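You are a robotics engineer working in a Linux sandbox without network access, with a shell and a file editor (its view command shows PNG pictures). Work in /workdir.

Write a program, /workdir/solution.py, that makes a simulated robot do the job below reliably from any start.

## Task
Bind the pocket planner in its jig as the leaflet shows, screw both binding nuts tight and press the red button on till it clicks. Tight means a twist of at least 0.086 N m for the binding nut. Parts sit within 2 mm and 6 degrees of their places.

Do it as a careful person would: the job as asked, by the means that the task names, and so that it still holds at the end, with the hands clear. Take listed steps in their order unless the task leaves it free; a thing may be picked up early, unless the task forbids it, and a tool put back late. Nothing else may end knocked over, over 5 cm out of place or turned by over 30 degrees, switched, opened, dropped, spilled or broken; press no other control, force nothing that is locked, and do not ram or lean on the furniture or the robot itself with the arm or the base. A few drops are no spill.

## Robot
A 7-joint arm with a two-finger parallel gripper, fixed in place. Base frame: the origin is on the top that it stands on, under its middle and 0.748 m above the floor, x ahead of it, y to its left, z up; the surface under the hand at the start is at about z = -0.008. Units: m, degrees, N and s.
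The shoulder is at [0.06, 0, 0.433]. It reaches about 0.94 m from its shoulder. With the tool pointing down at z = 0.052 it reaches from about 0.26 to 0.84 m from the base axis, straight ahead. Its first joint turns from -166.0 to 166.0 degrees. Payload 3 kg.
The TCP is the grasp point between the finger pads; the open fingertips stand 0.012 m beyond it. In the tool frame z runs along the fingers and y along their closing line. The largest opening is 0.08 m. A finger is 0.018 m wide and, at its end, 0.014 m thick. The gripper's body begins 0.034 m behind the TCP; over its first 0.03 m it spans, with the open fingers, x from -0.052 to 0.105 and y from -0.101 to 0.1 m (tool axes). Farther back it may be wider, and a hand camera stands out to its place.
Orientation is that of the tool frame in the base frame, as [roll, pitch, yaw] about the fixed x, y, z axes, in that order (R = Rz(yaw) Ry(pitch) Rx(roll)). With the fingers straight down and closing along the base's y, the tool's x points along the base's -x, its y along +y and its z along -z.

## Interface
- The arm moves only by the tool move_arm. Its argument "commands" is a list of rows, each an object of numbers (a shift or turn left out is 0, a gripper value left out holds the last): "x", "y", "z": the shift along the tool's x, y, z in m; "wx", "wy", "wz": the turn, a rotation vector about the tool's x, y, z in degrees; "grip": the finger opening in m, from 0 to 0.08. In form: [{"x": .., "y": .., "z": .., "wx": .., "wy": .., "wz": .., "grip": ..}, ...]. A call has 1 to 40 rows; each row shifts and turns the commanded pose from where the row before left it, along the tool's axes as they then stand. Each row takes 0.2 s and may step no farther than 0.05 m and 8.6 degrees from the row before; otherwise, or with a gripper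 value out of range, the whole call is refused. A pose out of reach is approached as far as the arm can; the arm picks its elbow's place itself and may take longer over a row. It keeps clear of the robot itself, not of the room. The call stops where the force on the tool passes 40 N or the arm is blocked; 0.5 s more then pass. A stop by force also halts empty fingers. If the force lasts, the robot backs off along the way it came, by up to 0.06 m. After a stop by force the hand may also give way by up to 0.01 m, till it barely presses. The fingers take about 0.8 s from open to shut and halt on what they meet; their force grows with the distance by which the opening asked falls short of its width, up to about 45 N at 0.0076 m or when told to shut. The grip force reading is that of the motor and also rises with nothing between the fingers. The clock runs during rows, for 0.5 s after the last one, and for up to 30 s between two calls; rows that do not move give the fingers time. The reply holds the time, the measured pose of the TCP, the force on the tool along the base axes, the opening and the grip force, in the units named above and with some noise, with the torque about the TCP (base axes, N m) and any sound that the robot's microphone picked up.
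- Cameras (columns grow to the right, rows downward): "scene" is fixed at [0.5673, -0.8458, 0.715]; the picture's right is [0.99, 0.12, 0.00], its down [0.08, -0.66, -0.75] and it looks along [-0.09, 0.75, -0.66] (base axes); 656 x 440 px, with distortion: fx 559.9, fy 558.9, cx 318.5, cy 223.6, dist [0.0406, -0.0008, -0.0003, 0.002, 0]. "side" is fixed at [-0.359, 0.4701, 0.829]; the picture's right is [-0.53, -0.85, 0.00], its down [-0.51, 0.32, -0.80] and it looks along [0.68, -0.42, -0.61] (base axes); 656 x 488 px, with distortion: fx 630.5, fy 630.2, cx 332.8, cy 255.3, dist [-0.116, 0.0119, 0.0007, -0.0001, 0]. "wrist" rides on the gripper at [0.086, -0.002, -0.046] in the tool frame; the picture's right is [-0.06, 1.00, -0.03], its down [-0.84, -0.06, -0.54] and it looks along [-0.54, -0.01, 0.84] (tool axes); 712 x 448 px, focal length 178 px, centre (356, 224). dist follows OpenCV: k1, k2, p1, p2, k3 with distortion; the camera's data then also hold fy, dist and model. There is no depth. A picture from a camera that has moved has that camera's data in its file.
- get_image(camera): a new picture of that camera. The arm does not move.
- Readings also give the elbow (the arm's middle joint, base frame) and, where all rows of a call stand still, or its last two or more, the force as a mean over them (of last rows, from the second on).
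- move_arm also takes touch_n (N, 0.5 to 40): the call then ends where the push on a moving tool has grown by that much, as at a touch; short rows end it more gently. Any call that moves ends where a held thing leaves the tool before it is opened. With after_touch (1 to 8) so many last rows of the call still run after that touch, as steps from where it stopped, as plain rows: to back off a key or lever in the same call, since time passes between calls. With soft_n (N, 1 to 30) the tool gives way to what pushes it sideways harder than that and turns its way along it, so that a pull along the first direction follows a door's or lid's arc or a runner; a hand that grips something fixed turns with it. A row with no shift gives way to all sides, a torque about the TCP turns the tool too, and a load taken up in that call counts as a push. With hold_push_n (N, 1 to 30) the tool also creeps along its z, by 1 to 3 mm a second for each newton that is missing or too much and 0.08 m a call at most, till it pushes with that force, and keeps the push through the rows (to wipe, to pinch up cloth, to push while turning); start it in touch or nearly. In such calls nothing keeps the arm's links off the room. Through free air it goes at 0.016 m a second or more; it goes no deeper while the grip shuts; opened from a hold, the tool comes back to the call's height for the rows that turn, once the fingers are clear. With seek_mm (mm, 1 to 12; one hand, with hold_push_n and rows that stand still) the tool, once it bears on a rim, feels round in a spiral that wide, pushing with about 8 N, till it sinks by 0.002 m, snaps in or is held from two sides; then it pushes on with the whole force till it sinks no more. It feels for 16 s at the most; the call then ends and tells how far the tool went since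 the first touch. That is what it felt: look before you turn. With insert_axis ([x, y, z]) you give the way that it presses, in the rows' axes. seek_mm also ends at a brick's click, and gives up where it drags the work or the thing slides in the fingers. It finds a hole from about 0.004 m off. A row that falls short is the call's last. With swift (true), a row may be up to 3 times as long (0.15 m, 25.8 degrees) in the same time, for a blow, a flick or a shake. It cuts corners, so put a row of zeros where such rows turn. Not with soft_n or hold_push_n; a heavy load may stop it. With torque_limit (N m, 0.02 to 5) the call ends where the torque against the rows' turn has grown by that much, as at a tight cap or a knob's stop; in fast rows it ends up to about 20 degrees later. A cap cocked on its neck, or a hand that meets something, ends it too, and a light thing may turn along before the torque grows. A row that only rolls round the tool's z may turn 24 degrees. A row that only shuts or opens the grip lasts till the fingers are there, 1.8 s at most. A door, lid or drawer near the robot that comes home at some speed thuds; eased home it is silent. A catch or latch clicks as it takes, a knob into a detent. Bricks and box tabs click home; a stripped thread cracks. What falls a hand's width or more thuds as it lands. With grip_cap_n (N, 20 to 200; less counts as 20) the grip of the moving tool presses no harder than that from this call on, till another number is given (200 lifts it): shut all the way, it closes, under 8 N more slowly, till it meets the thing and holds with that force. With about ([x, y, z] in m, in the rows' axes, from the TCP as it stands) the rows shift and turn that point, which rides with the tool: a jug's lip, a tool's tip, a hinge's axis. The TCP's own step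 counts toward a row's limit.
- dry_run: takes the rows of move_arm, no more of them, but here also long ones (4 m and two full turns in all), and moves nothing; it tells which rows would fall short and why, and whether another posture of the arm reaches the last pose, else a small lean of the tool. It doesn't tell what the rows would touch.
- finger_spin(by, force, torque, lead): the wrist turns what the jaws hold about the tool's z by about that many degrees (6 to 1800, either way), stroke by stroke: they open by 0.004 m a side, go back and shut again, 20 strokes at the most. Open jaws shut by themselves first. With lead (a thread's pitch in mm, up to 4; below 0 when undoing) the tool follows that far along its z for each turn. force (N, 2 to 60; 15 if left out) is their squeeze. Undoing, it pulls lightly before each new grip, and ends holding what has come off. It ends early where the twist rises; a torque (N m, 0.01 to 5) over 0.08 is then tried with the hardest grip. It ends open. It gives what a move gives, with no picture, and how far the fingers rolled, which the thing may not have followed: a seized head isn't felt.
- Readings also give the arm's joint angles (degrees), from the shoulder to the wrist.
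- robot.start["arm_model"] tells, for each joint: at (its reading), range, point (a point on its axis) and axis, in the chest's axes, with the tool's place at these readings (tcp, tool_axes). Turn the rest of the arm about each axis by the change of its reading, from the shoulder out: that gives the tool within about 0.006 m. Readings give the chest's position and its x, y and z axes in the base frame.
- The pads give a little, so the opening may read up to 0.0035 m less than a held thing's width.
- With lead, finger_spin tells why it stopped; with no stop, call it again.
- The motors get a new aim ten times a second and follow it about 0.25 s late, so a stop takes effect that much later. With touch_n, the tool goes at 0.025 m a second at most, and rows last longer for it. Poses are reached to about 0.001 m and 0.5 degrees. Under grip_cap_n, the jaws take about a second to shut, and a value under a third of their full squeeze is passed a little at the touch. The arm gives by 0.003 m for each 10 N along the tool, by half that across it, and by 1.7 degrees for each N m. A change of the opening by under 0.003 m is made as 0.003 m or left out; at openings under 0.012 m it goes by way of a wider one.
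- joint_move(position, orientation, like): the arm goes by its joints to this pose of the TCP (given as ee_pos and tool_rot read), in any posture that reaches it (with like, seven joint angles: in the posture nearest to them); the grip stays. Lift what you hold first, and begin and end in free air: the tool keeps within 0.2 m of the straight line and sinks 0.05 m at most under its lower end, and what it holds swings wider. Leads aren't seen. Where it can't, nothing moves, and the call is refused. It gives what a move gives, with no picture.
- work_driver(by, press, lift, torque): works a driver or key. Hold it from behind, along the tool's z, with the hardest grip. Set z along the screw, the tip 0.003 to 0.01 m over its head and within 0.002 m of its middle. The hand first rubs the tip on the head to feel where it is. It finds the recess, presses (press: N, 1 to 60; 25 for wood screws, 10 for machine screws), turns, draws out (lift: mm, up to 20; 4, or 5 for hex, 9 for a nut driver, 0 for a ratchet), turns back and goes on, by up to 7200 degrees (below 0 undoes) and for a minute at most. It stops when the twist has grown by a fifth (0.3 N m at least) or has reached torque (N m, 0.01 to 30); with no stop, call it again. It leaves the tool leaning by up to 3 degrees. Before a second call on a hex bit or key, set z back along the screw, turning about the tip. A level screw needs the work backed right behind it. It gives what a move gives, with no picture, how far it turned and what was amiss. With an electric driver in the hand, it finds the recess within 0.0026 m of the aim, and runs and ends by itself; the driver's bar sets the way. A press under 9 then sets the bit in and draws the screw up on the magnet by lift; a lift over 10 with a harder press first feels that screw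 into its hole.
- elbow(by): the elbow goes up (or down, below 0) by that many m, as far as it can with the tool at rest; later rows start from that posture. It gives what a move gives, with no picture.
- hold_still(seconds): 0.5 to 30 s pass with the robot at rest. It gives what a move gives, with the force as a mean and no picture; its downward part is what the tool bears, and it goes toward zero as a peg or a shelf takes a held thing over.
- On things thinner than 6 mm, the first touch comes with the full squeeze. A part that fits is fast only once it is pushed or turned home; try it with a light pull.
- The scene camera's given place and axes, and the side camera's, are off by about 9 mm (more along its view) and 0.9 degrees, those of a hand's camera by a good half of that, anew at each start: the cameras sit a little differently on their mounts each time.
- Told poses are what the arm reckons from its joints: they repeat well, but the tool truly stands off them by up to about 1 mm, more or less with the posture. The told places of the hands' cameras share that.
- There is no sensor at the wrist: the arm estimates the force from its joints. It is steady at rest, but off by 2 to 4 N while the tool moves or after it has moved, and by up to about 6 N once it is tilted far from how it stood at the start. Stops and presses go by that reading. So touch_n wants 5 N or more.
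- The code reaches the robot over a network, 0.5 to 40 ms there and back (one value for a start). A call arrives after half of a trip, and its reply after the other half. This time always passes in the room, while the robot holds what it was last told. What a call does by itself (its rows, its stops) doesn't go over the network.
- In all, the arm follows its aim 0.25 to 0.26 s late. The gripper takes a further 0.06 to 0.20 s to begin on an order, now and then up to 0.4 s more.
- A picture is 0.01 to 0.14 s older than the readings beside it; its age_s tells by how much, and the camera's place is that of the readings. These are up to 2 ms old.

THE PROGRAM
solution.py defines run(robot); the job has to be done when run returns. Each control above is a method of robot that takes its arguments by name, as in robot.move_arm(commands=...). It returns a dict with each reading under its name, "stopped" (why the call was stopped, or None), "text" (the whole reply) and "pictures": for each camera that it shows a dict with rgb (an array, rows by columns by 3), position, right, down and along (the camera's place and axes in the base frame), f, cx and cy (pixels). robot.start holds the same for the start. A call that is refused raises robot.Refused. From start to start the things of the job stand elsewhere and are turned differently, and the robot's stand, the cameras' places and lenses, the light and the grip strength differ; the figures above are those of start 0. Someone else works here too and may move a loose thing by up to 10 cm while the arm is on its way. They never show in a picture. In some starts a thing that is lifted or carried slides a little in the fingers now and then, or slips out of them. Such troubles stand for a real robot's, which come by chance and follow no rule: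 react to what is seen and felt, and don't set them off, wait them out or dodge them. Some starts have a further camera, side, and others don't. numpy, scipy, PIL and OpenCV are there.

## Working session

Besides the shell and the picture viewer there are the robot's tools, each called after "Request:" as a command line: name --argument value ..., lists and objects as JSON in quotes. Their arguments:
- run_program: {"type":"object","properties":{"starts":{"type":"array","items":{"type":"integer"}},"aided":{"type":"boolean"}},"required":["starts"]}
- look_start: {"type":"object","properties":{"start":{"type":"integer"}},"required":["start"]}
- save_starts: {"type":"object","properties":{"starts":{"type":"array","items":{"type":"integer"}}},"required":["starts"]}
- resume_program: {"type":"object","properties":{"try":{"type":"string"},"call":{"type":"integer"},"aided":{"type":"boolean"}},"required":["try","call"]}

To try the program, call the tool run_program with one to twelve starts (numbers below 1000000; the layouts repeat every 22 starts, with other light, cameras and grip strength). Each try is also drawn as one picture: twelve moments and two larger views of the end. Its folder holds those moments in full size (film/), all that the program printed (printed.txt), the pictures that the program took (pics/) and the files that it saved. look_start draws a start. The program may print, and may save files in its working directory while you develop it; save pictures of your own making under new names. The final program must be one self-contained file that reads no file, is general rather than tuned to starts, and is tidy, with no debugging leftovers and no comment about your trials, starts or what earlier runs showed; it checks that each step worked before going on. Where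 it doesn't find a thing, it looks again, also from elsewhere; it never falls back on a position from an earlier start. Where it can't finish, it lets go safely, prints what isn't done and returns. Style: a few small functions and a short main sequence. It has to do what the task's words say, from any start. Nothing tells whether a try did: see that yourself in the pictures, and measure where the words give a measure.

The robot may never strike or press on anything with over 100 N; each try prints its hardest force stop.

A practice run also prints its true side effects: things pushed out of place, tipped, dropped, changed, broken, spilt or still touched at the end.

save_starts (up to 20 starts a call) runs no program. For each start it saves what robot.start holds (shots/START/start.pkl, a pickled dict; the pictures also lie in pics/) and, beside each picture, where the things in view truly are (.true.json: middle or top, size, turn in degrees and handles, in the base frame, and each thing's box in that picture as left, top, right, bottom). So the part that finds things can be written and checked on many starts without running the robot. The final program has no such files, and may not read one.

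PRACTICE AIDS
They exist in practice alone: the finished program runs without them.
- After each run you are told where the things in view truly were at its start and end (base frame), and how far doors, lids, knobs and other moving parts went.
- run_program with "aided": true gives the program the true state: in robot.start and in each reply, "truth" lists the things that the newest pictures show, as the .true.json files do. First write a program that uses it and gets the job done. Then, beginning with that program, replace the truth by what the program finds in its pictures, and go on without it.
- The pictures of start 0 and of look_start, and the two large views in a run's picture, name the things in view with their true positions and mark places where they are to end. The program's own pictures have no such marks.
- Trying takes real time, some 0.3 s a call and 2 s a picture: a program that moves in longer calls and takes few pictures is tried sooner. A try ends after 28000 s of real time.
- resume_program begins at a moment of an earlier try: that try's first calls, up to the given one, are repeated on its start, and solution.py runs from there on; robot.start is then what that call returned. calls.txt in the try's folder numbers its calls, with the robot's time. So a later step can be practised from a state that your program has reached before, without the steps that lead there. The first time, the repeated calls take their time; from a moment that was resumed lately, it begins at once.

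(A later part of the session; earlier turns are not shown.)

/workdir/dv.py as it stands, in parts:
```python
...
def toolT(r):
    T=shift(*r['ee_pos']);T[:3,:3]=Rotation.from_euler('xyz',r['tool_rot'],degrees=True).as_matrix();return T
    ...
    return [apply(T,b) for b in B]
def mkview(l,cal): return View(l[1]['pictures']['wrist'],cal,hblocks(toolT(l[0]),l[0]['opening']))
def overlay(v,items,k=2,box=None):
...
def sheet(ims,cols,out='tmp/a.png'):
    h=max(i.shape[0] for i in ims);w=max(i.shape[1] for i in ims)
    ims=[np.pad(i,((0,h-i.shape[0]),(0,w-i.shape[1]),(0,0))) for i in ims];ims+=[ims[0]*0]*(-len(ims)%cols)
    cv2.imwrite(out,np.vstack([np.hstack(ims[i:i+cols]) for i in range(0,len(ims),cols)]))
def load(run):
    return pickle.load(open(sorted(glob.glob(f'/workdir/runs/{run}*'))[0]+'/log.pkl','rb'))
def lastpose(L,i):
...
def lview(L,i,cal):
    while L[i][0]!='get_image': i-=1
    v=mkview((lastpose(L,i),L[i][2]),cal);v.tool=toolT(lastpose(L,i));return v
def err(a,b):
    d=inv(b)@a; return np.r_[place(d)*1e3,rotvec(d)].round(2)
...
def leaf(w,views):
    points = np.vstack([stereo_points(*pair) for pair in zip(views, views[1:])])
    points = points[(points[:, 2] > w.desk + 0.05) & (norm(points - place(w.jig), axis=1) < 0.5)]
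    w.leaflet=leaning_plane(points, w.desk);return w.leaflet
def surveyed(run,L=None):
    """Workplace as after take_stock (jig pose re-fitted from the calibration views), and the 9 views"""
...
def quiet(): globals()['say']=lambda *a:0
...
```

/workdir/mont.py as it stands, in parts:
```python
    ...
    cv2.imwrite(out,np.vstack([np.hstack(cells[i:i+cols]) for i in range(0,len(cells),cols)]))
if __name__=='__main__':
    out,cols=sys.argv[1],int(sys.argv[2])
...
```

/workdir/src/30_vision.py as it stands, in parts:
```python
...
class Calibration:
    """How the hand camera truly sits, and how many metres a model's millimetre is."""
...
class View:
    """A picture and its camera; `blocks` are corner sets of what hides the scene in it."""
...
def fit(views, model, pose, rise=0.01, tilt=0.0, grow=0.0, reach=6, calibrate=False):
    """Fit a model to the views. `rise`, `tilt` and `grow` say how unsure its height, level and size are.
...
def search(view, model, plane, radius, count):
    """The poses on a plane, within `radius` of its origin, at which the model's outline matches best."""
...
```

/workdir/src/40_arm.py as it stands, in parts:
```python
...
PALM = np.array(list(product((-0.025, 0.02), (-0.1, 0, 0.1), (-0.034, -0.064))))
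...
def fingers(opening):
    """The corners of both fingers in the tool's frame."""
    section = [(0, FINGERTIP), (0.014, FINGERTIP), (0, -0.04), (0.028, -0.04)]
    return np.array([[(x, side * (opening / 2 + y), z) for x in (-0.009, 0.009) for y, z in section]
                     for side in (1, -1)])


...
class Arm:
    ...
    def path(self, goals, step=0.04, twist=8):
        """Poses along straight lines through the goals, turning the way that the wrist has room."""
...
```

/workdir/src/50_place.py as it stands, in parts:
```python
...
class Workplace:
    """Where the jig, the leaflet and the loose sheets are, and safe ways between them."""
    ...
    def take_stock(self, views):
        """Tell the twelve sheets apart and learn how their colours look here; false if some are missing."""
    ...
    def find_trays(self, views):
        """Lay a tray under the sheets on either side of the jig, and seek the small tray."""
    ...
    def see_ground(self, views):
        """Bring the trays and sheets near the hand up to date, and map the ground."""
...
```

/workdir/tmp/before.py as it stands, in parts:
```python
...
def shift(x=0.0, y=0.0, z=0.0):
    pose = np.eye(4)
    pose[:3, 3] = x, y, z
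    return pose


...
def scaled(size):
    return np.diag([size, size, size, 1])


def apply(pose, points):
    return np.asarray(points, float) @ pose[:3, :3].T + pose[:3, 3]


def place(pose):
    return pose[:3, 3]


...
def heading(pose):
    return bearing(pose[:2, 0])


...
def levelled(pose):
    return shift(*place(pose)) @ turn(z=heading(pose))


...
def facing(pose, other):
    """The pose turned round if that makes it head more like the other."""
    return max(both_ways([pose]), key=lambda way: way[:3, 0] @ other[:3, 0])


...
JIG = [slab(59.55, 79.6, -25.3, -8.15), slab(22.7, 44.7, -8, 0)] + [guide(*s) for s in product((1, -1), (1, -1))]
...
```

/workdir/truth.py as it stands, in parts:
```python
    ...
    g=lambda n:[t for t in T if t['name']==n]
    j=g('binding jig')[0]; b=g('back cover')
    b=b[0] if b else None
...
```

View /workdir/runs/053_start229/film.png

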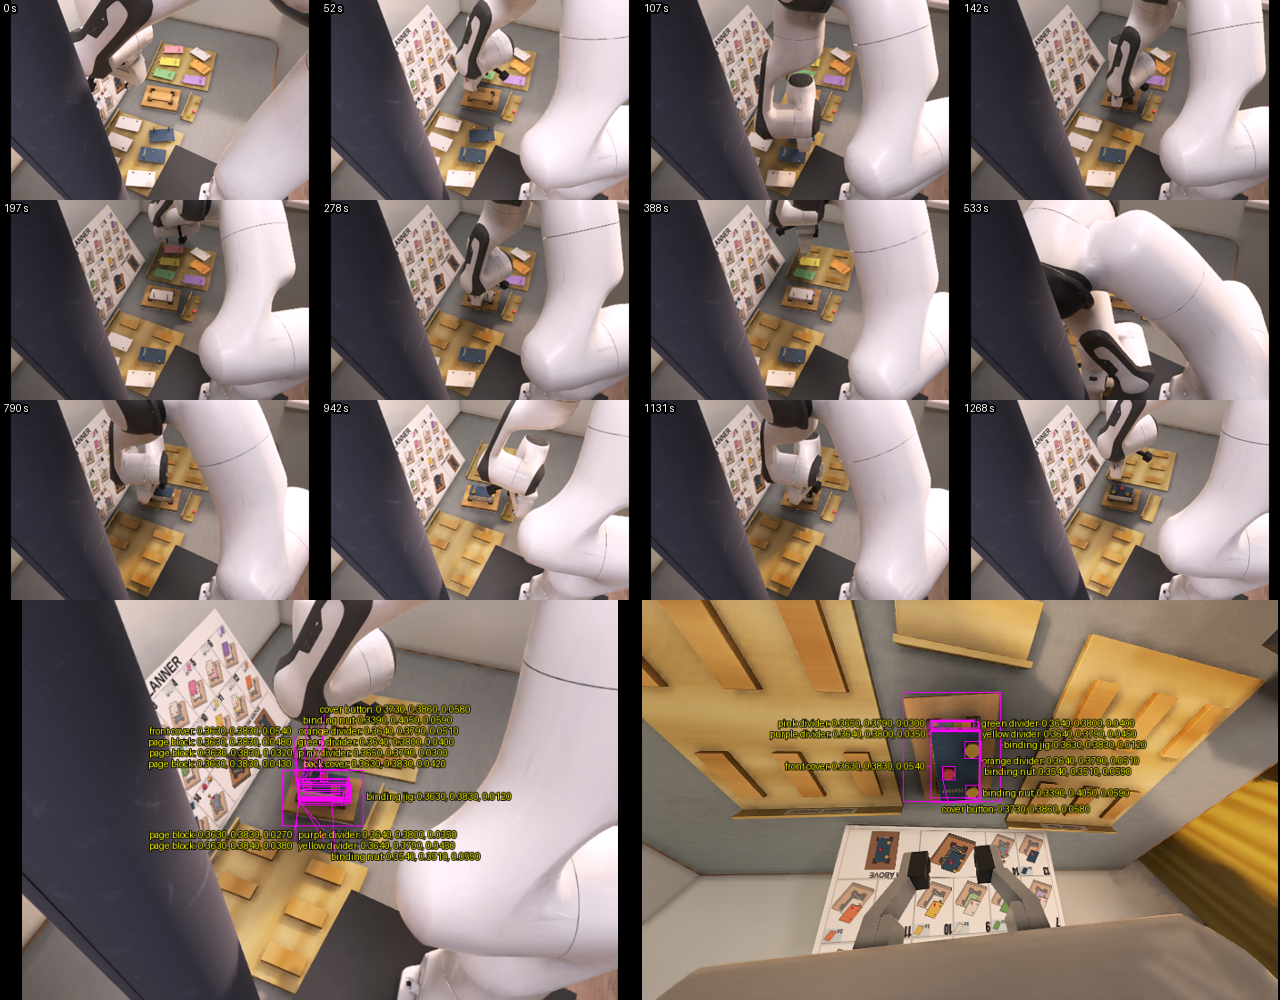

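View /workdir/runs/052_start4424/film.png

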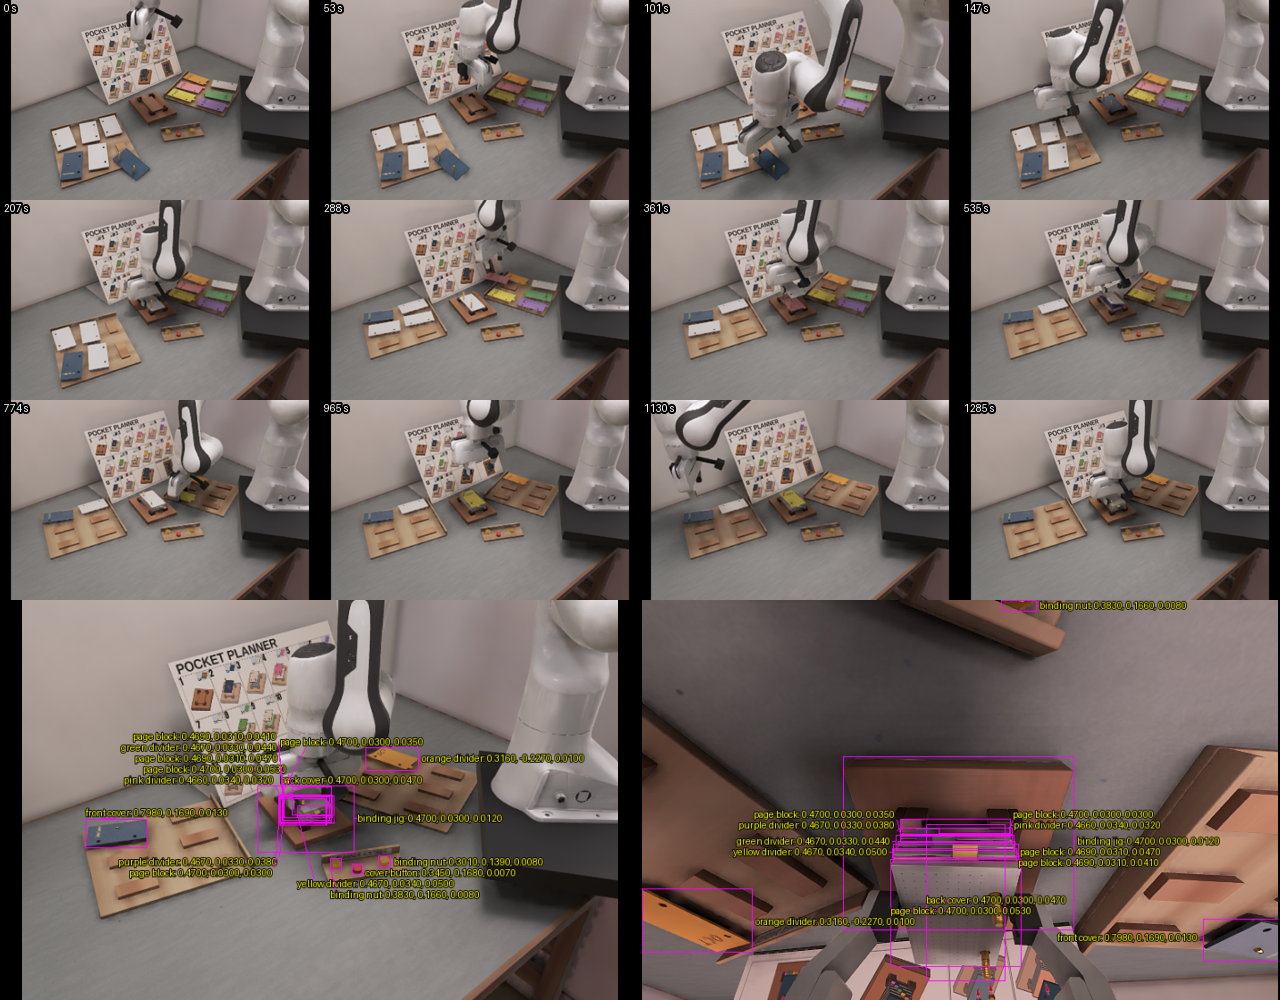

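```bash
cd /workdir && grep -E "tray|drag" runs/052_start4424/log.txt | sed -n 19,70p | cut -c1-150; sed -n 38,43p src/20*; grep -n "def facing" -A5 src/*; grep -n "def scaled" -A3 src/*;  grep -n "def levelled" -A3 src/*; grep -n "def tray(" -A4 src/*; grep -n "note_homes\|tidy()\|slide_tray\|see_ground" src/60*
```

```text
[293]     tray 0 [-10.76  82.45 -88.13] 0.2513 0.04462
[293]     tray 2 [-109.27  -57.98  -88.31] 0.2075 0
[322]     tray 1 [-0.44 -0.15 -0.79] 0.5678 0.6154
[371]     tray 1 [-1.56  2.03 -0.3 ] 0.6344 0.6429
[407]     tray 1 [ 0.68  0.87 -0.01] 0.7424 0.7454
[476]     tray 1 [0.66 4.55 0.07] 0.5818 0.5349
[476]     tray 2 [ 3.6  -0.25 -0.77] 0.4577 0.4726
[476]   drag topple 101.6
[507]     tray 1 [-0.27  0.79 -0.09] 0.6036 0.646
[507]     tray 2 [ 4.01 -2.31  0.45] 0.817 0.7662
[507]   drag topple 103.6
[520]     tray 1 [-0.59  0.01 -0.02] 0.7035 0.6991
[520]     tray 2 [-0.52  0.93  0.07] 0.7645 0.7645
[520]   drag topple 91.22
[560]     tray 0 [ -8.87  52.94 -88.46] 0.4637 0.06793
[560]     tray 2 [-4.58  3.77 -0.04] 0.5173 0.1782
[589]     tray 0 [ -8.63  52.73 -88.42] 0.5024 0.0759
[589]     tray 2 [0.3  0.2  0.03] 0.5228 0.5248
[618]     tray 0 [-95.37  -0.36   0.07] 0.5671 0.4378
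[618]     tray 2 [0.05 0.15 0.06] 0.513 0.513
def tray(half_x, half_y, wall):
    return [slab(half_x, half_y, 0, 8), slab(half_x, 2.5, 8, wall, (0, half_y - 2.5))]


RISERS = list(product((-90, 0, 90), (-72, 72)))
TRAY, SMALL_TRAY = tray(132.5, 142.5, 33) + [slab(16, 36, 8, 16, riser) for riser in RISERS], tray(70, 24.5, 26)
src/10_head.py:94:def facing(pose, other):
src/10_head.py-95-    """The pose turned round if that makes it head more like the other."""
src/10_head.py-96-    return max(both_ways([pose]), key=lambda way: way[:3, 0] @ other[:3, 0])
src/10_head.py-97-
src/10_head.py-98-
src/10_head.py-99-def match(pattern, spots):
src/10_head.py:40:def scaled(size):
src/10_head.py-41-    return np.diag([size, size, size, 1])
src/10_head.py-42-
src/10_head.py-43-
src/10_head.py:72:def levelled(pose):
src/10_head.py-73-    return shift(*place(pose)) @ turn(z=heading(pose))
src/10_head.py-74-
src/10_head.py-75-
src/20_models.py:38:def tray(half_x, half_y, wall):
src/20_models.py-39-    return [slab(half_x, half_y, 0, 8), slab(half_x, 2.5, 8, wall, (0, half_y - 2.5))]
src/20_models.py-40-
src/20_models.py-41-
src/20_models.py-42-RISERS = list(product((-90, 0, 90), (-72, 72)))
173:        work.see_ground([view.without([(sheet.model, pose)]) for view in views])
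243:        return between and work.slide_tray(index, (-np.sign(on_tray) * way, 0))
269:        self.work.note_homes()
387:        self.work.tidy()
```

```bash
cd /workdir && export PYTHONPATH=$PYTHONPATH:.:tmp && sed -n 150,290p src/60* && sed -n 372,392p src/60* && cat > tmp/t52.py <<'E'
from dv import *
import dv
run='052_start4424';L=load(run)
w,V=surveyed(run,L)
w.find_trays(V)
for m,p in w.trays: print(place(p),heading(p),p[2,2])
ims=[overlay(V[-2],w.trays,k=1)]
gi=[k for k in range(len(L)) if L[k][0]=='get_image']
for i in (46,76,99):
    vs=[lview(L,k,w.arm.calibration) for k in gi if k<i][-2:]
    w.arm.pose=vs[-1].tool
    w.see_ground(vs)
    print(i,place(w.trays[2][1]),heading(w.trays[2][1]))
    ims+=[overlay(v,w.trays,k=1) for v in (vs if i<99 else vs[:1])]
sheet(ims,2)
E
python3 tmp/t52.py | cut -c1-200
```

```text
                    fits.append((quality(found) - 4 * apart(found.pose, expected), found.pose))
            if any(score > 1.55 - 0.012 * number for score, _ in fits):
                break
        say('    recognise', number, sorted({(int(s * 20) * 5, int(apart(p, expected) * 200) * 5, int(slant(p) / 5) * 5) for s, p in fits})[::-1][:3])
        return max(fits, key=lambda entry: entry[0])[1] if fits else None

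    def measure(self, view, sheet, expected):
        """The sheet's pose, or None; one that has moved is confirmed in two more views. Maps the ground round it."""
        work, views = self.work, [view]
        pose = self.see_lying(view, sheet, expected)
        if pose is None and (pose := self.see_standing(view, sheet, expected)) is None:
            return None
        if not work.on_riser(pose) or apart(pose, expected) > 0.015:
            views = work.two_views(pose) + views
            level = [raised(levelled(pose), z) for z in (0, -0.006, 0.006)]
            guesses = both_ways([pose, pose @ turn(y=180)] if slant(pose) > 72 else [pose, *level])
            found = max((fit(views, sheet.model, guess, tilt=15, reach=8) for guess in guesses), key=quality)
            say('    measure', err(found.pose, pose), found.body, found.detail)
            if quality(found) < 1.15:
                return None
            pose = found.pose
        taken = min(work.loose, key=lambda entry: (entry[0] != sheet.colour, apart(entry[1], pose)))
        work.loose = [entry for entry in work.loose if entry is not taken]
        work.see_ground([view.without([(sheet.model, pose)]) for view in views])
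        self.handles = handles(views[0], sheet, pose)
        return pose

    def find(self, sheet):
        """Look for a sheet where its kind was last seen, and over the whole desk if it isn't there."""
        work = self.work
        self.arm.grip(0.08)
        last = [entry for entry in work.loose if entry[0] == sheet.colour][:1]
        for swing, side in (0, 60), (10, -60), (None, 120):
            for expected in [pose for colour, pose in work.loose if colour == sheet.colour]:
                for yaw in None, azimuth(expected) + side:
                    if (pose := self.measure(work.view_of(expected, yaw), sheet, expected)) is not None:
                        return pose
            if swing is not None:
                seen = work.sheets_in(work.overview(swing))
                work.loose = [(colour, found.pose) for found, tint in seen for colour in work.colours_of(tint)] + last
        raise Trouble(f"the {sheet.name} is not to be seen")

    def hand_for(self, sheet, pose, grasp):
        """The tool's pose for a grasp, with the shallower finger reaching BITE below its spot."""
        mm = self.work.mm
        hand = (pose @ shift(*np.add(grasp.spot, (0, 0, sheet.model[0].top)) * mm) @ turn(z=grasp.side) @ DOWN
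                @ turn(y=grasp.lean) @ turn(x=grasp.roll) @ shift(z=-FINGERTIP))
        return raised(hand, abs(pose[:3, 2] @ hand[:3, :2]) @ [0.006, -grasp.width * mm / 2] - BITE)

    def bites(self, sheet, pose, grasp, hand):
        """Whether what the sheet lies on lets the fingers down far enough."""
        corners = np.vstack([prism_corners(prism) for prism in sheet.model]) * self.work.mm
        lifted = self.work.ground.gaps(pose, corners[:4]).min() > 0.004
        floor = apply(pose, corners)[:, 2].min() - 0.007 * lifted
        bite = BITE + apply(hand, fingers(self.span(grasp.width)))[..., 2].min() - floor
        return bite > (0.0022 if grasp.roll else 0.0012) and apply(inv(hand) @ pose, corners)[:, 2].min() > -0.036

    def plan(self, sheet, pose, rims=(0.002, -0.001)):
        """A grasp, roomy if possible, that takes the sheet to the jig or else to a free riser; gives the riser too."""
        work, free = self.work, both_ways(self.work.free_risers())
        neat = [grasp for grasp in NEAT_GRASPS if abs(grasp.roll) < 5 or work.stack < 10]
        for (choices, risers), rim in product(((neat, [None]), (ROUGH_GRASPS + self.handles, free)), rims):
            for grasp in choices:
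                hand, opening = self.hand_for(sheet, pose, grasp), self.span(grasp.width)
                if (all(apart(hand, other) > 0.03 for other in self.blocked) and work.has_room(hand, opening, rim)
                        and self.bites(sheet, pose, grasp, hand) and work.can_reach(hand)):
                    for riser in risers:
                        goal = (work.stack_pose(work.stack) if riser is None else riser) @ inv(pose) @ hand
                        at_ease = riser is not None or handy(goal @ turn(0.6 * grasp.roll, 0.6 * grasp.lean))
                        if at_ease and work.has_room(goal, opening) and work.can_carry(hand, goal):
                            say('  plan', grasp, rim * 1e3, 'r', distance(pose), 'tilt', np.degrees(pose[2, :2]), 'z', (pose[2, 3] - self.work.desk) / self.work.mm, '' if riser is None else 'ROUGH')
                            return grasp, riser
        return None

    def pick(self, sheet, pose, grasp):
        """Pinch the sheet after a last look at it; gives its pose in the tool's frame, or None if blocked."""
        hand = self.hand_for(sheet, pose, grasp)
        self.work.visit(hand @ shift(*place(inv(hand) @ backed(hand, 0.045)) * [1, 0, 1]))
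        self.arm.grip(self.span(grasp.width))
        found = fit([self.arm.look()], sheet.model, pose, rise=0.002, tilt=2)
        say('    hover', err(found.pose, pose), found.body, found.detail)
        if found.body < 0.6:
            self.blocked.append(hand)
        elif self.pinch(sheet, self.hand_for(sheet, found.pose, grasp), 0.88 * grasp.width - 3.4, grasp.width + 6):
            return inv(self.arm.pose) @ found.pose
        return None

    def make_room(self, pose, way):
        """Slide a tray some way off the jig if the sheet lies between them; false if that is of no use."""
        work = self.work
        index = min((0, 1), key=lambda index: apart(work.trays[index][1], pose))
        on_tray, on_jig = ((inv(levelled(thing)) @ pose)[0, 3] / work.mm for thing in (work.trays[index][1], work.jig))
        between = abs(on_tray) > 105 and 55 < abs(on_jig) < AISLE - abs(on_tray)
        return between and work.slide_tray(index, (-np.sign(on_tray) * way, 0))

    def way_out(self, sheet, pose):
        """The first drag toward a place where the sheet can be pinched; not one that has been to no avail."""
        work = self.work
        vain = [drag for drag, start in self.dragged if in_vain(drag, start, pose)]

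        def possible(drag):
            way = unit(np.r_[drag.pull, drag.spin])
            return (all(norm(way - unit(np.r_[other.pull, other.spin])) > 0.1 for other in vain)
                    and (sheet.model is not BACK or drag.press[0] > 0 or not drag.press[1])
                    and any(work.strokes(raised(pose, sheet.model[0].top * work.mm), drag)))

        for rim in 0.004, 0.001:
            ways = chain(work.ground.swivels(pose, possible), islice(work.ground.drags(pose, possible), 400))
            for goal, drag in ways:
                if (drag.spin or apart(goal, pose) > 0.009 * max(len(vain), 1)) and self.plan(sheet, goal, [rim]):
                    say('  drag', tuple(drag), 'to', err(goal, levelled(pose)), 'tilt', np.degrees(pose[2, :2]), 'z', (pose[2, 3] - self.work.desk) / self.work.mm)
                    self.dragged.append((drag, pose))
                    return drag
        self.blocked.clear()
        self.dragged.clear()
        raise Trouble(f"the {sheet.name} is hemmed in")

    def free(self, sheet, pose):
        """Lay flat a sheet that can't be pinched, or make room round it, or drag it to where there is some."""
        self.work.note_homes()
        if slant(pose) > 72:
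            self.work.topple(pose)
        elif (way := next(self.slides, 0)) and self.make_room(pose, way):
            self.dragged.clear()
        else:
            self.work.drag(raised(pose, sheet.model[0].top * self.work.mm), self.way_out(sheet, pose))

    def see_held(self, view, sheet, held):
        """Measure anew how the sheet sits in the fingers, and blot it out of the view."""
        hand = self.arm.pose
        found = fit([view], sheet.model, hand @ held, tilt=5)
        for slide, dip in product((0, 0.008, -0.008), (0, 12, -12, 24, -24)) if found.body < 0.8 else ():
            other = fit([view], sheet.model, hand @ shift(slide) @ turn(y=dip) @ held, tilt=15, reach=12)
            edge_on = (inv(other.pose) @ view.pose)[2, 3] < 0.016
            if other.body > max(found.body + 0.1, 0.75) and abs(other.pose[:3, 0] @ hand[:3, 1]) > 0.96 and not edge_on:
                found = other
        say('    held', err(inv(hand) @ found.pose, held), found.body, found.detail)
        if found.body < 0.4:
            raise Trouble(f"the {sheet.name} is not seen in the fingers")
        for prism in slab(28, 59, 0, sheet.model[0].top), *sheet.model:
            view.paint(view.hidden, apply(found.pose, prism_corners(prism) * self.work.mm), 5)
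            return False
        if top < 24 and standing.detail > 0.45 and apart(standing.pose, work.jig) < 0.0013:
            change, trust = inv(work.stack_pose(0)) @ standing.pose, 0.4 if work.stack else 1
            work.seat = work.seat @ shift(*trust * place(change)) @ turn(z=trust * heading(change))
        if self.smooth and sheet.colour in colours and miss[2, 3] < 0.002 and slant(miss) < 2:
            return True
        spot = work.stack_pose(top) @ shift(-0.012)
        felt = (work.touch(place(spot), heading(self.arm.aim), rub=True) - spot[2, 3]) / work.mm
        say('    tamp', felt)
        return -0.8 - 0.3 * sheet.model[0].top < felt < 1.5

    def add(self, sheet):
        self.slides = iter((40, 40, 40, 70, 70, 70))
        self.persist(sheet, lambda: self.lay(sheet, self.fetch(sheet)), lambda: self.check(sheet))
        self.work.stack += sheet.model[0].top
        self.work.tidy()


    jig [-0.63 -0.07  0.   -0.16] 0.9863636363636363 0.7781818181818182 0.8707070707070707
stock 12 [('cover', 86, 45, 0.21), ('cover', 75, 43, 0.15), ('page', 98, 100, 0.23), ('page', 95, 100, 0.19), ('page', 95, 100, 0.22), ('page', 95, 100, 0.22), ('page', 96, 100, 0.19), ('pink', 94, 10
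    tray [-3.15 -1.92 -0.87] 0.8516873345045068 0.8255813953488372 0.6286856571714143
    tray [-0.91 -0.1  -0.62] 0.8495499129474261 0.8285714285714286 0.5236400610066091
    tray [-279.19  420.59   -6.26] 0.8496762314714723 0.8717948717948718 0.5
[ 0.613  0.279 -0.005] -143.3281583674421 0.8516873345045068
[ 0.279 -0.134 -0.005] -107.22087342138306 0.8495499129474261
[ 0.603  0.182 -0.005] -52.337344566304445 0.8496762314714723
    tray 0 [-2.36 -7.66 -0.03] 0.625 0.32098765432098764
    tray 2 [ 25.82 -35.47  -1.28] 0.6342857142857142 0.26732673267326734
46 [ 0.593  0.146 -0.005] -53.62129422794796
    tray 0 [ 2.41  6.62 -0.01] 0.684931506849315 0.27742616033755274
    tray 2 [-38.47  -2.53   0.25] 0.7214285714285714 0.4124629080118694
76 [ 0.572  0.171 -0.005] -53.367540895158875
    tray 0 [-0.72  3.03 -0.01] 0.5963035019455253 0.5790513833992095
    tray 2 [2.35 0.64 0.12] 0.6044444444444445 0.6047619047619047
99 [ 0.572  0.171 -0.005] -53.367540895158875
```

View /workdir/tmp/a.png

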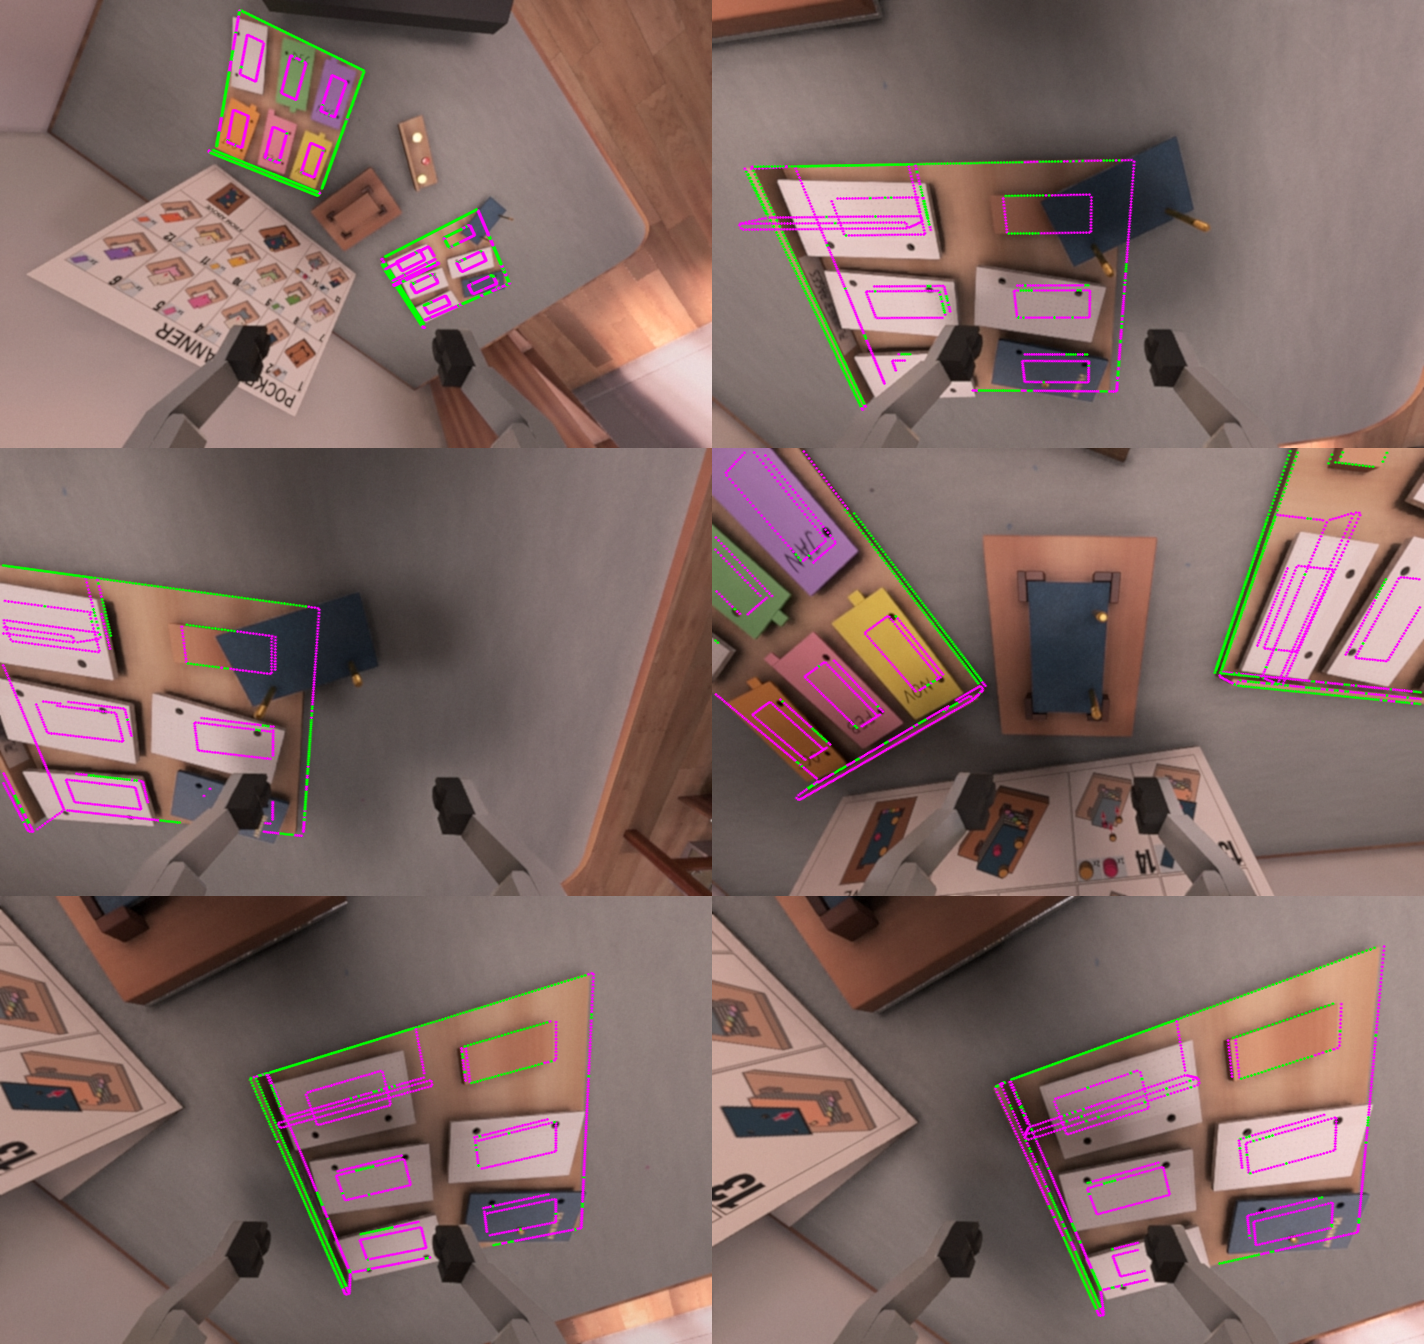

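```bash
cd /workdir && nproc; free -g | head -2; ls runs/*/log.pkl | wc -l; ls runs/*/log.pkl | sed 's/runs\///; s/\/log.pkl//' | awk -F_ '{c[$1]++} END{for(k in c) printf "%s:%d ",k,c[k]}'; echo; for d in runs/*/; do n=$(ls $d/pics/*.png 2>/dev/null | wc -l); [ $n -gt 12 ] && echo -n "$(basename $d) "; done; echo; ls runs/051_start4424/pics | head -30 | grep png | tr '\n' ' '; ls runs/050_start206/pics/0[0-4]*.png | xargs -n1 basename | tr '\n' ' '; sed -n 1,40p runs/051_start4424/calls.txt | awk '{printf "%s:%s ", $1, substr($4,1,1)}'
```

```text
2
               total        used        free      shared  buff/cache   available
Mem:               3           0           3           0           0           3
54
020:10 030:1 021:1 012:1 003:1 040:4 022:1 013:1 004:1 041:3 032:1 014:1 005:8 024:1 015:1 006:1 052:1 025:2 016:1 007:1 044:1 017:1 008:1 045:1 018:1 009:1 046:1 037:1 028:1 019:1 038:1 010:1 
050_start206 050_start207 050_start208 050_start209 050_start210 050_start211 050_start212 050_start213 050_start214 050_start215 050_start216 050_start217 051_start4420 051_start4421 051_start4422 051_start4423 051_start4424 051_start4425 051_start4426 051_start4427 051_start4428 051_start4429 051_start4430 051_start4436 052_start4424 053_start229 
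000_scene.png 000_side.png 000_wrist.png 003_wrist.png 007_wrist.png 021_wrist.png 023_wrist.png 025_wrist.png 028_wrist.png 030_wrist.png 035_wrist.png 040_wrist.png 042_wrist.png 048_wrist.png 052_wrist.png 000_scene.png 000_side.png 000_wrist.png 005_wrist.png 010_wrist.png 023_wrist.png 025_wrist.png 028_wrist.png 030_wrist.png 033_wrist.png 038_wrist.png 042_wrist.png 045_wrist.png 049_wrist.png 1:m 2:g 3:m 4:j 5:m 6:g 7:m 8:m 9:m 10:m 11:m 12:m 13:m 14:m 15:m 16:g 17:m 18:g 19:m 20:g 21:m 22:g 23:m 24:g 25:m 26:j 27:m 28:g 29:m 30:j 31:m 32:g 33:m 34:g 35:m 36:m 37:j 38:m 39:g 40:m 
```

```bash
cd /workdir && for f in runs/04[3-9]*/log.txt; do r=$(basename $(dirname $f)); s=${r#*start}; echo "$((s%22)) $r $(grep -m1 '] cal' $f | awk '{print $3}') $(grep -E '\]     tray \[' $f | head -3 | sed 's/.*\] //' | awk '{printf "| %.2f %.2f %.2f ", $1,$2,$3}')"; done | awk 'NF>5' | sort -n
```

```text
0 043_start176 0.9759 | 1.05 0.79 0.63 | 1.05 0.99 0.63 | 1.03 0.90 0.87 
0 049_start198 0.9767 | 1.04 0.69 0.60 | 1.05 0.98 0.60 | 1.03 0.89 0.87 
1 043_start177 1.026 | 0.94 0.81 0.62 | 0.93 0.98 0.57 | 1.01 0.76 0.60 
1 049_start199 1.029 | 0.93 0.81 0.59 | 0.94 0.99 0.60 | 1.01 0.78 0.59 
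2 049_start200 1.187 | 0.85 0.85 0.67 | 0.86 0.91 0.73 | 0.97 0.87 0.66 
3 043_start179 0.9869 | 1.01 0.76 0.64 | 1.00 0.98 0.67 | 0.97 0.85 0.81 
3 049_start201 0.99 | 1.01 0.73 0.57 | 1.00 0.99 0.65 | 0.97 0.85 0.78 
4 043_start180 1.026 | 0.91 0.79 0.64 | 0.91 0.96 0.65 | 0.90 0.91 0.87 
4 049_start202 1.037 | 0.90 0.82 0.71 | 0.89 0.91 0.71 | 0.90 0.86 0.81 
5 043_start181 1.041 | 0.89 0.90 0.66 | 0.91 0.98 0.71 | 0.91 0.82 0.87 
5 049_start203 1.044 | 0.90 0.81 0.59 | 0.90 0.91 0.43 | 0.91 0.69 0.76 
6 047_start182 0.9723 | 1.03 0.95 0.57 | 1.04 0.79 0.58 | 1.08 0.73 0.89 
6 049_start204 0.965 | 1.04 0.97 0.60 | 1.04 0.86 0.55 | 1.08 0.76 0.89 
7 043_start161 0.966 | 0.94 0.72 0.63 | 0.95 0.99 0.67 | 0.97 0.89 0.73 
7 047_start183 0.9613 | 0.94 0.75 0.60 | 0.94 0.96 0.66 | 0.97 0.83 0.75 
7 048_start183 0.963 | 0.94 0.73 0.62 | 0.93 0.96 0.67 | 0.97 0.85 0.76 
7 049_start205 0.9685 | 0.94 0.72 0.67 | 0.93 0.97 0.69 | 0.97 0.91 0.77 
8 043_start162 0.9867 | 0.95 0.95 0.66 | 0.96 0.99 0.66 | 1.05 0.85 0.59 
8 047_start184 0.9863 | 0.96 0.88 0.53 | 0.96 0.99 0.67 | 1.05 0.80 0.65 
9 043_start163 0.9317 | 1.06 0.78 0.50 | 1.03 0.93 0.51 | 1.05 0.76 0.90 
9 047_start185 0.9275 | 1.06 0.86 0.51 | 1.04 0.93 0.53 | 1.05 0.75 0.91 
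10 043_start164 1.036 | 0.92 0.83 0.64 | 0.92 0.97 0.64 | 0.89 0.80 0.70 
10 047_start186 1.033 | 0.91 0.83 0.40 | 0.92 0.95 0.63 | 0.89 0.80 0.66 
11 043_start165 1.022 | 0.89 0.95 0.61 | 0.89 0.78 0.61 | 0.94 0.76 0.63 
11 047_start187 1.017 | 0.89 0.89 0.62 | 0.90 0.79 0.67 | 0.94 0.78 0.67 
12 047_start188 1.016 | 0.96 0.87 0.63 | 0.98 0.97 0.67 | 0.98 0.88 0.74 
13 043_start145 0.9529 | 1.01 0.81 0.57 | 1.00 0.97 0.57 | 1.11 0.73 0.83 
13 043_start167 0.9519 | 0.99 0.75 0.62 | 1.00 0.99 0.60 | 1.10 0.79 0.78 
13 047_start189 0.9523 | 0.99 0.76 0.67 | 1.00 0.97 0.64 | 1.11 0.86 0.86 
13 048_start123 0.9479 | 1.00 0.65 0.62 | 1.00 0.99 0.69 | 1.10 0.92 0.81 
14 047_start190 0.9212 | 1.12 0.80 0.53 | 1.10 0.98 0.47 | 1.16 0.85 0.91 
15 047_start191 1.039 | 0.99 0.79 0.55 | 0.99 0.97 0.62 | 0.90 0.77 0.70 
16 047_start192 0.9999 | 1.02 0.85 0.45 | 1.01 0.96 0.53 | 1.04 0.90 0.69 
17 047_start193 0.8805 | 1.05 0.88 0.50 | 1.02 0.94 0.59 | 0.98 0.89 0.94 
18 049_start194 1.037 | 0.90 0.74 0.63 | 0.91 0.91 0.60 | 1.03 0.75 0.52 
19 049_start195 0.9857 | 0.97 0.81 0.62 | 0.98 0.95 0.55 | 0.98 0.94 0.80 
20 049_start196 0.9799 | 0.96 0.85 0.61 | 0.95 0.93 0.47 | 1.03 0.77 0.85 
21 049_start197 1.046 | 0.88 0.95 0.62 | 0.88 0.90 0.71 | 0.89 0.96 0.88 
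```

```bash
cd /workdir && md5sum solution.py old/final_050.py; ls shots | tr '\n' ' '; ls tmp/*.pkl | wc -l; ls tmp/*.pkl | sed 's/[0-9]\+//g' | sort | uniq -c; df -h . | tail -1; sed -n 60,115p src/10*
```

```text
75d74a270b59c35a04f1846eaf7ecb2b  solution.py
75d74a270b59c35a04f1846eaf7ecb2b  old/final_050.py
0 1 10 11 12 13 14 15 16 17 18 19 2 20 21 22 23 24 25 26 27 28 29 3 30 31 4 5 6 7 8 9 24
      3 tmp/B__start.pkl
      1 tmp/L.pkl
      3 tmp/P__start.pkl
      7 tmp/S__start.pkl
      1 tmp/W.pkl
      3 tmp/cal.pkl
      1 tmp/carries.pkl
      1 tmp/dry.pkl
      1 tmp/hard.pkl
      1 tmp/m.pkl
      1 tmp/steep.pkl
      1 tmp/tints.pkl
/dev/vda        252G  4.5G   77G   6% /
def heading(pose):
    return bearing(pose[:2, 0])


def unit(vectors):
    return vectors / (norm(vectors, axis=-1, keepdims=True) + 1e-12)


def at_height(points, z):
    return np.column_stack([points, np.full(len(points), z)])


def levelled(pose):
    return shift(*place(pose)) @ turn(z=heading(pose))


def level_at(pose, z):
    """The level plane at this height, with its origin over or under the pose."""
    return shift(*place(pose)[:2], z)


def slant(pose):
    return np.degrees(np.arccos(np.clip(pose[2, 2], -1, 1)))


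def apart(first, second):
    """The level distance between two poses."""
    return norm((place(first) - place(second))[:2])


def both_ways(poses):
    return [pose @ turn(z=flip) for pose in poses for flip in (0, 180)]


def facing(pose, other):
    """The pose turned round if that makes it head more like the other."""
    return max(both_ways([pose]), key=lambda way: way[:3, 0] @ other[:3, 0])


def match(pattern, spots):
    """The level pose, with scale, that lays most points of a pattern on the spots."""
    pattern, spots = pattern[:, :2] @ [1, 1j], spots[:, :2] @ [1, 1j]
    spin, centre = 1, spots.mean()
    for _ in range(8):
        gaps = abs(spin * pattern[:, None] + centre - spots)
        rows, columns = linear_sum_assignment(gaps ** 2)
        spin, centre = np.polyfit(pattern[rows], spots[columns], 1, w=1 / np.hypot(gaps[rows, columns], 0.008))
    return shift(centre.real, centre.imag) @ turn(z=np.angle(spin, True)) @ scaled(abs(spin))


def raised(pose, height):
    return shift(z=height) @ pose


def spun(pose, angle):
    """The pose turned about the upright through itself."""
```

Request:
save_starts --starts '[206,207,208,209,210,211,212,213,214,215,216,217,229]'

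```text
shots/206: start.pkl, pics/000_scene.true.json, pics/000_wrist.true.json, pics/000_side.true.json
shots/207: start.pkl, pics/000_scene.true.json, pics/000_wrist.true.json, pics/000_side.true.json
shots/208: start.pkl, pics/000_scene.true.json, pics/000_wrist.true.json, pics/000_side.true.json
shots/209: start.pkl, pics/000_scene.true.json, pics/000_wrist.true.json, pics/000_side.true.json
shots/210: start.pkl, pics/000_scene.true.json, pics/000_wrist.true.json, pics/000_side.true.json
shots/211: start.pkl, pics/000_scene.true.json, pics/000_wrist.true.json, pics/000_side.true.json
shots/212: start.pkl, pics/000_scene.true.json, pics/000_wrist.true.json, pics/000_side.true.json
shots/213: start.pkl, pics/000_scene.true.json, pics/000_wrist.true.json, pics/000_side.true.json
shots/214: start.pkl, pics/000_scene.true.json, pics/000_wrist.true.json, pics/000_side.true.json
shots/215: start.pkl, pics/000_scene.true.json, pics/000_wrist.true.json, pics/000_side.true.json
shots/216: start.pkl, pics/000_scene.true.json, pics/000_wrist.true.json, pics/000_side.true.json
shots/217: start.pkl, pics/000_scene.true.json, pics/000_wrist.true.json, pics/000_side.true.json
shots/229: start.pkl, pics/000_scene.true.json, pics/000_wrist.true.json, pics/000_side.true.json
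```

Request:
save_starts --starts '[4420,4421,4422,4423,4424,4425,4426,4427,4428,4429,4430,4436]'

```text
shots/4420: start.pkl, pics/000_scene.true.json, pics/000_wrist.true.json, pics/000_side.true.json
shots/4421: start.pkl, pics/000_scene.true.json, pics/000_wrist.true.json, pics/000_side.true.json
shots/4422: start.pkl, pics/000_scene.true.json, pics/000_wrist.true.json, pics/000_side.true.json
shots/4423: start.pkl, pics/000_scene.true.json, pics/000_wrist.true.json, pics/000_side.true.json
shots/4424: start.pkl, pics/000_scene.true.json, pics/000_wrist.true.json, pics/000_side.true.json
shots/4425: start.pkl, pics/000_scene.true.json, pics/000_wrist.true.json, pics/000_side.true.json
shots/4426: start.pkl, pics/000_scene.true.json, pics/000_wrist.true.json, pics/000_side.true.json
shots/4427: start.pkl, pics/000_scene.true.json, pics/000_wrist.true.json, pics/000_side.true.json
shots/4428: start.pkl, pics/000_scene.true.json, pics/000_wrist.true.json, pics/000_side.true.json
shots/4429: start.pkl, pics/000_scene.true.json, pics/000_wrist.true.json, pics/000_side.true.json
shots/4430: start.pkl, pics/000_scene.true.json, pics/000_wrist.true.json, pics/000_side.true.json
shots/4436: start.pkl, pics/000_scene.true.json, pics/000_wrist.true.json, pics/000_side.true.json
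```

```bash
cd /workdir && export PYTHONPATH=$PYTHONPATH:.:tmp && cat > tmp/rp.py <<'E'
"""replay the survey of a tidy run from its pictures"""
from dv import *
import dv
class A:
    def __init__(s): s.calibration=Calibration()
def pics(run):
    return sorted(int(os.path.basename(f).split('_')[0]) for f in glob.glob(f'runs/{run}/pics/*_wrist.png'))
def pic(run,n):
    p=json.load(open(f'runs/{run}/pics/{n:03d}_wrist.json'));p['rgb']=cv2.imread(f'runs/{run}/pics/{n:03d}_wrist.png')[...,::-1].copy();return p
@cache
def mount(run):
    st=pickle.load(open(f"shots/{run.split('start')[1]}/start.pkl",'rb'))
    return inv(toolT(st))@View(st['pictures']['wrist'],Calibration()).told
def pview(run,n,cal,opening=.08):
    p=pic(run,n);T=View(p,cal).told@inv(mount(run))
    v=View(p,cal,[apply(T,b) for b in (*fingers(opening),PALM[::2])]);v.tool=T;return v
def truth(run):
    T={}
    for f in glob.glob(f"shots/{run.split('start')[1]}/pics/*.true.json"):
        d=json.load(open(f))
        for t in (d if isinstance(d,list) else d.get('things') or next(v for v in d.values() if isinstance(v,list))):
            c=t.get('centre') or t.get('middle');T[(t['name'],tuple(c))]=t
    return [(k[0],np.array(k[1])) for k in T]
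def replay(run):
    f=f'tmp/R_{run}.pkl';w=Workplace(A());c=w.arm.calibration
    if os.path.exists(f):
        w.jig,w.leaflet,w.loose,w.tints,c.mm,c.mount,N=pickle.load(open(f,'rb'));return w,[pview(run,n,c) for n in N],N
    N=pics(run)[1:26];V=[pview(run,n,c) for n in N]
    k=next(i for i in range(6,len(V)) if all(v.tool[2,3]>.4 for v in V[i:i+3]) and V[i-1].tool[2,3]<.3)
    e=next(i for i in range(k,len(V)) if V[i].tool[2,3]<.4)
    J=[p for n,p in truth(run) if n=='binding jig'][0]+[0,0,.0122]
    v=V[k-6];w.jig=max((fit([v],JIG,g,rise=0,grow=.05) for s in(.88,1,1.15) for g in search(v,JIG,shift(*J)@scaled(s),.03,2)),key=quality).pose
    c.mm*=w.jig[2,2];w.jig=levelled(w.jig)
    for m in range(2,7):
        for reach in 16,5: w.jig=levelled(fit(V[k-6:k-6+m],JIG,w.jig,rise=0,tilt=.1,grow=.05,reach=reach,calibrate=True).pose)
    leaf(w,V[e-3:e]);assert w.take_stock(V[k:e]);w.jig=facing(w.jig,w.leaflet)
    pickle.dump((w.jig,w.leaflet,w.loose,w.tints,c.mm,c.mount,N[k-6:e]),open(f,'wb'));return w,V[k-6:e],N[k-6:e]
RUNS=[os.path.basename(r) for r in sorted(glob.glob('runs/05[0-3]_*'))]
if __name__=='__main__':
    quiet()
    for run in RUNS[int(sys.argv[1])::2]:
        try: w,V,N=replay(run)
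        except Exception as x: print(run,'ERR',repr(x));continue
        w.find_trays(V);p=w.trays[2][1];P=levelled(w.leaflet);P[:3,3]=place(w.jig)
        F=np.array([q for n,q in truth(run) if 'nut' in n or 'button' in n])
        print(int(run.split('start')[1])%22,run,'mm %.2f'%(w.mm*1e3),'size %.2f'%p[2,2],'rel',err(levelled(p),P)[[0,1,5]].round(),'fit',(apply(inv(levelled(p)),F)[:,:2]*1e3).round().ravel(),flush=True)
E
export OMP_NUM_THREADS=1; (python3 tmp/rp.py 0 > tmp/o0 2>&1 & python3 tmp/rp.py 1 > tmp/o1 2>&1; wait); cat tmp/o0 tmp/o1 | sort -n
```

```text
0 051_start4422 mm 0.98 size 1.04 rel [  24. -200.   12.] fit [-28. -14.  47.   9.   5.  -7.]
1 051_start4423 mm 1.03 size 1.01 rel [ -13. -174.    2.] fit [-58. -10.  14. -26.  49. -19.]
2 051_start4424 mm 1.06 size 0.85 rel [-201.   14.   75.] fit [-121. -183. -149. -265. -146. -212.]
2 052_start4424 mm 1.06 size 0.85 rel [-199.   14.   75.] fit [-123. -180. -152. -261. -148. -209.]
3 051_start4425 mm 0.99 size 0.97 rel [   0. -151.    1.] fit [-39. -11.  11.   2.  42. -17.]
4 051_start4426 mm 1.03 size 0.90 rel [   7. -171.   -4.] fit [-48.   8.  80.  23.  25. -10.]
5 051_start4427 mm 1.04 size 0.91 rel [ -13. -171.    2.] fit [-41. -15. -12.   6.  38. -15.]
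6 051_start4428 mm 0.97 size 1.07 rel [  -9. -131.    6.] fit [-34. -18.  53. -18.   2. -26.]
7 051_start4429 mm 0.97 size 0.97 rel [  -4. -151.    5.] fit [-50.   6.  27.   8. -15. -14.]
8 050_start206 mm 0.98 size 1.05 rel [  19. -188.   18.] fit [-37.  -9.  38. -22.  15.   6.]
8 051_start4430 mm 0.99 size 1.05 rel [  21. -189.   18.] fit [-38.  -9.  36. -22.  14.   6.]
9 050_start207 mm 0.93 size 1.05 rel [  -1. -133.   -2.] fit [-49.  -3.  29. -13. -20. -16.]
9 053_start229 mm 0.93 size 1.05 rel [   1. -133.   -1.] fit [-50.  -3.  28. -14. -20. -17.]
10 050_start208 mm 1.04 size 0.89 rel [  28. -174.    5.] fit [-53.  -1.  42. -10.  10.  -5.]
11 050_start209 mm 1.01 size 0.94 rel [  -8. -170.   30.] fit [-47.   8.  -9. -10.  34. -16.]
12 050_start210 mm 1.01 size 0.98 rel [  15. -142.    0.] fit [-42.   2.  60.   5.  11.   2.]
13 050_start211 mm 0.95 size 1.11 rel [  -8. -147.    1.] fit [-57. -14.  10. -10.  52.   6.]
14 050_start212 mm 0.92 size 1.16 rel [  -9. -139.    5.] fit [-36.  -4.  55. -16.  -2. -13.]
14 051_start4436 mm 0.92 size 1.16 rel [  -8. -140.    6.] fit [-37.  -3.  53. -16.  -3. -13.]
15 050_start213 mm 1.04 size 0.90 rel [   6. -191.    2.] fit [-49.   9.  35. -10. -12.   5.]
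16 050_start214 mm 1.00 size 1.04 rel [  17. -139.    2.] fit [-62. -44.  12.   4.  50.  -8.]
17 050_start215 mm 0.99 size 0.98 rel [  -9. -123.  -10.] fit [-60.   3.  57.  -8.  48. -59.]
18 050_start216 mm 1.04 size 1.02 rel [  34. -160.    1.] fit [-48. -20.  -2.   1.  68. -19.]
19 050_start217 mm 0.99 size 0.98 rel [ -17. -165.   -1.] fit [-49.  -4.  39. -40. -15.   7.]
20 051_start4420 mm 0.98 size 1.03 rel [  28. -142.   -2.] fit [-70. -19.  46. -25.   9. -14.]
21 051_start4421 mm 1.05 size 0.89 rel [ -67. -118.  -12.] fit [ 18. -44. -34.  -1.  58.  10.]
```

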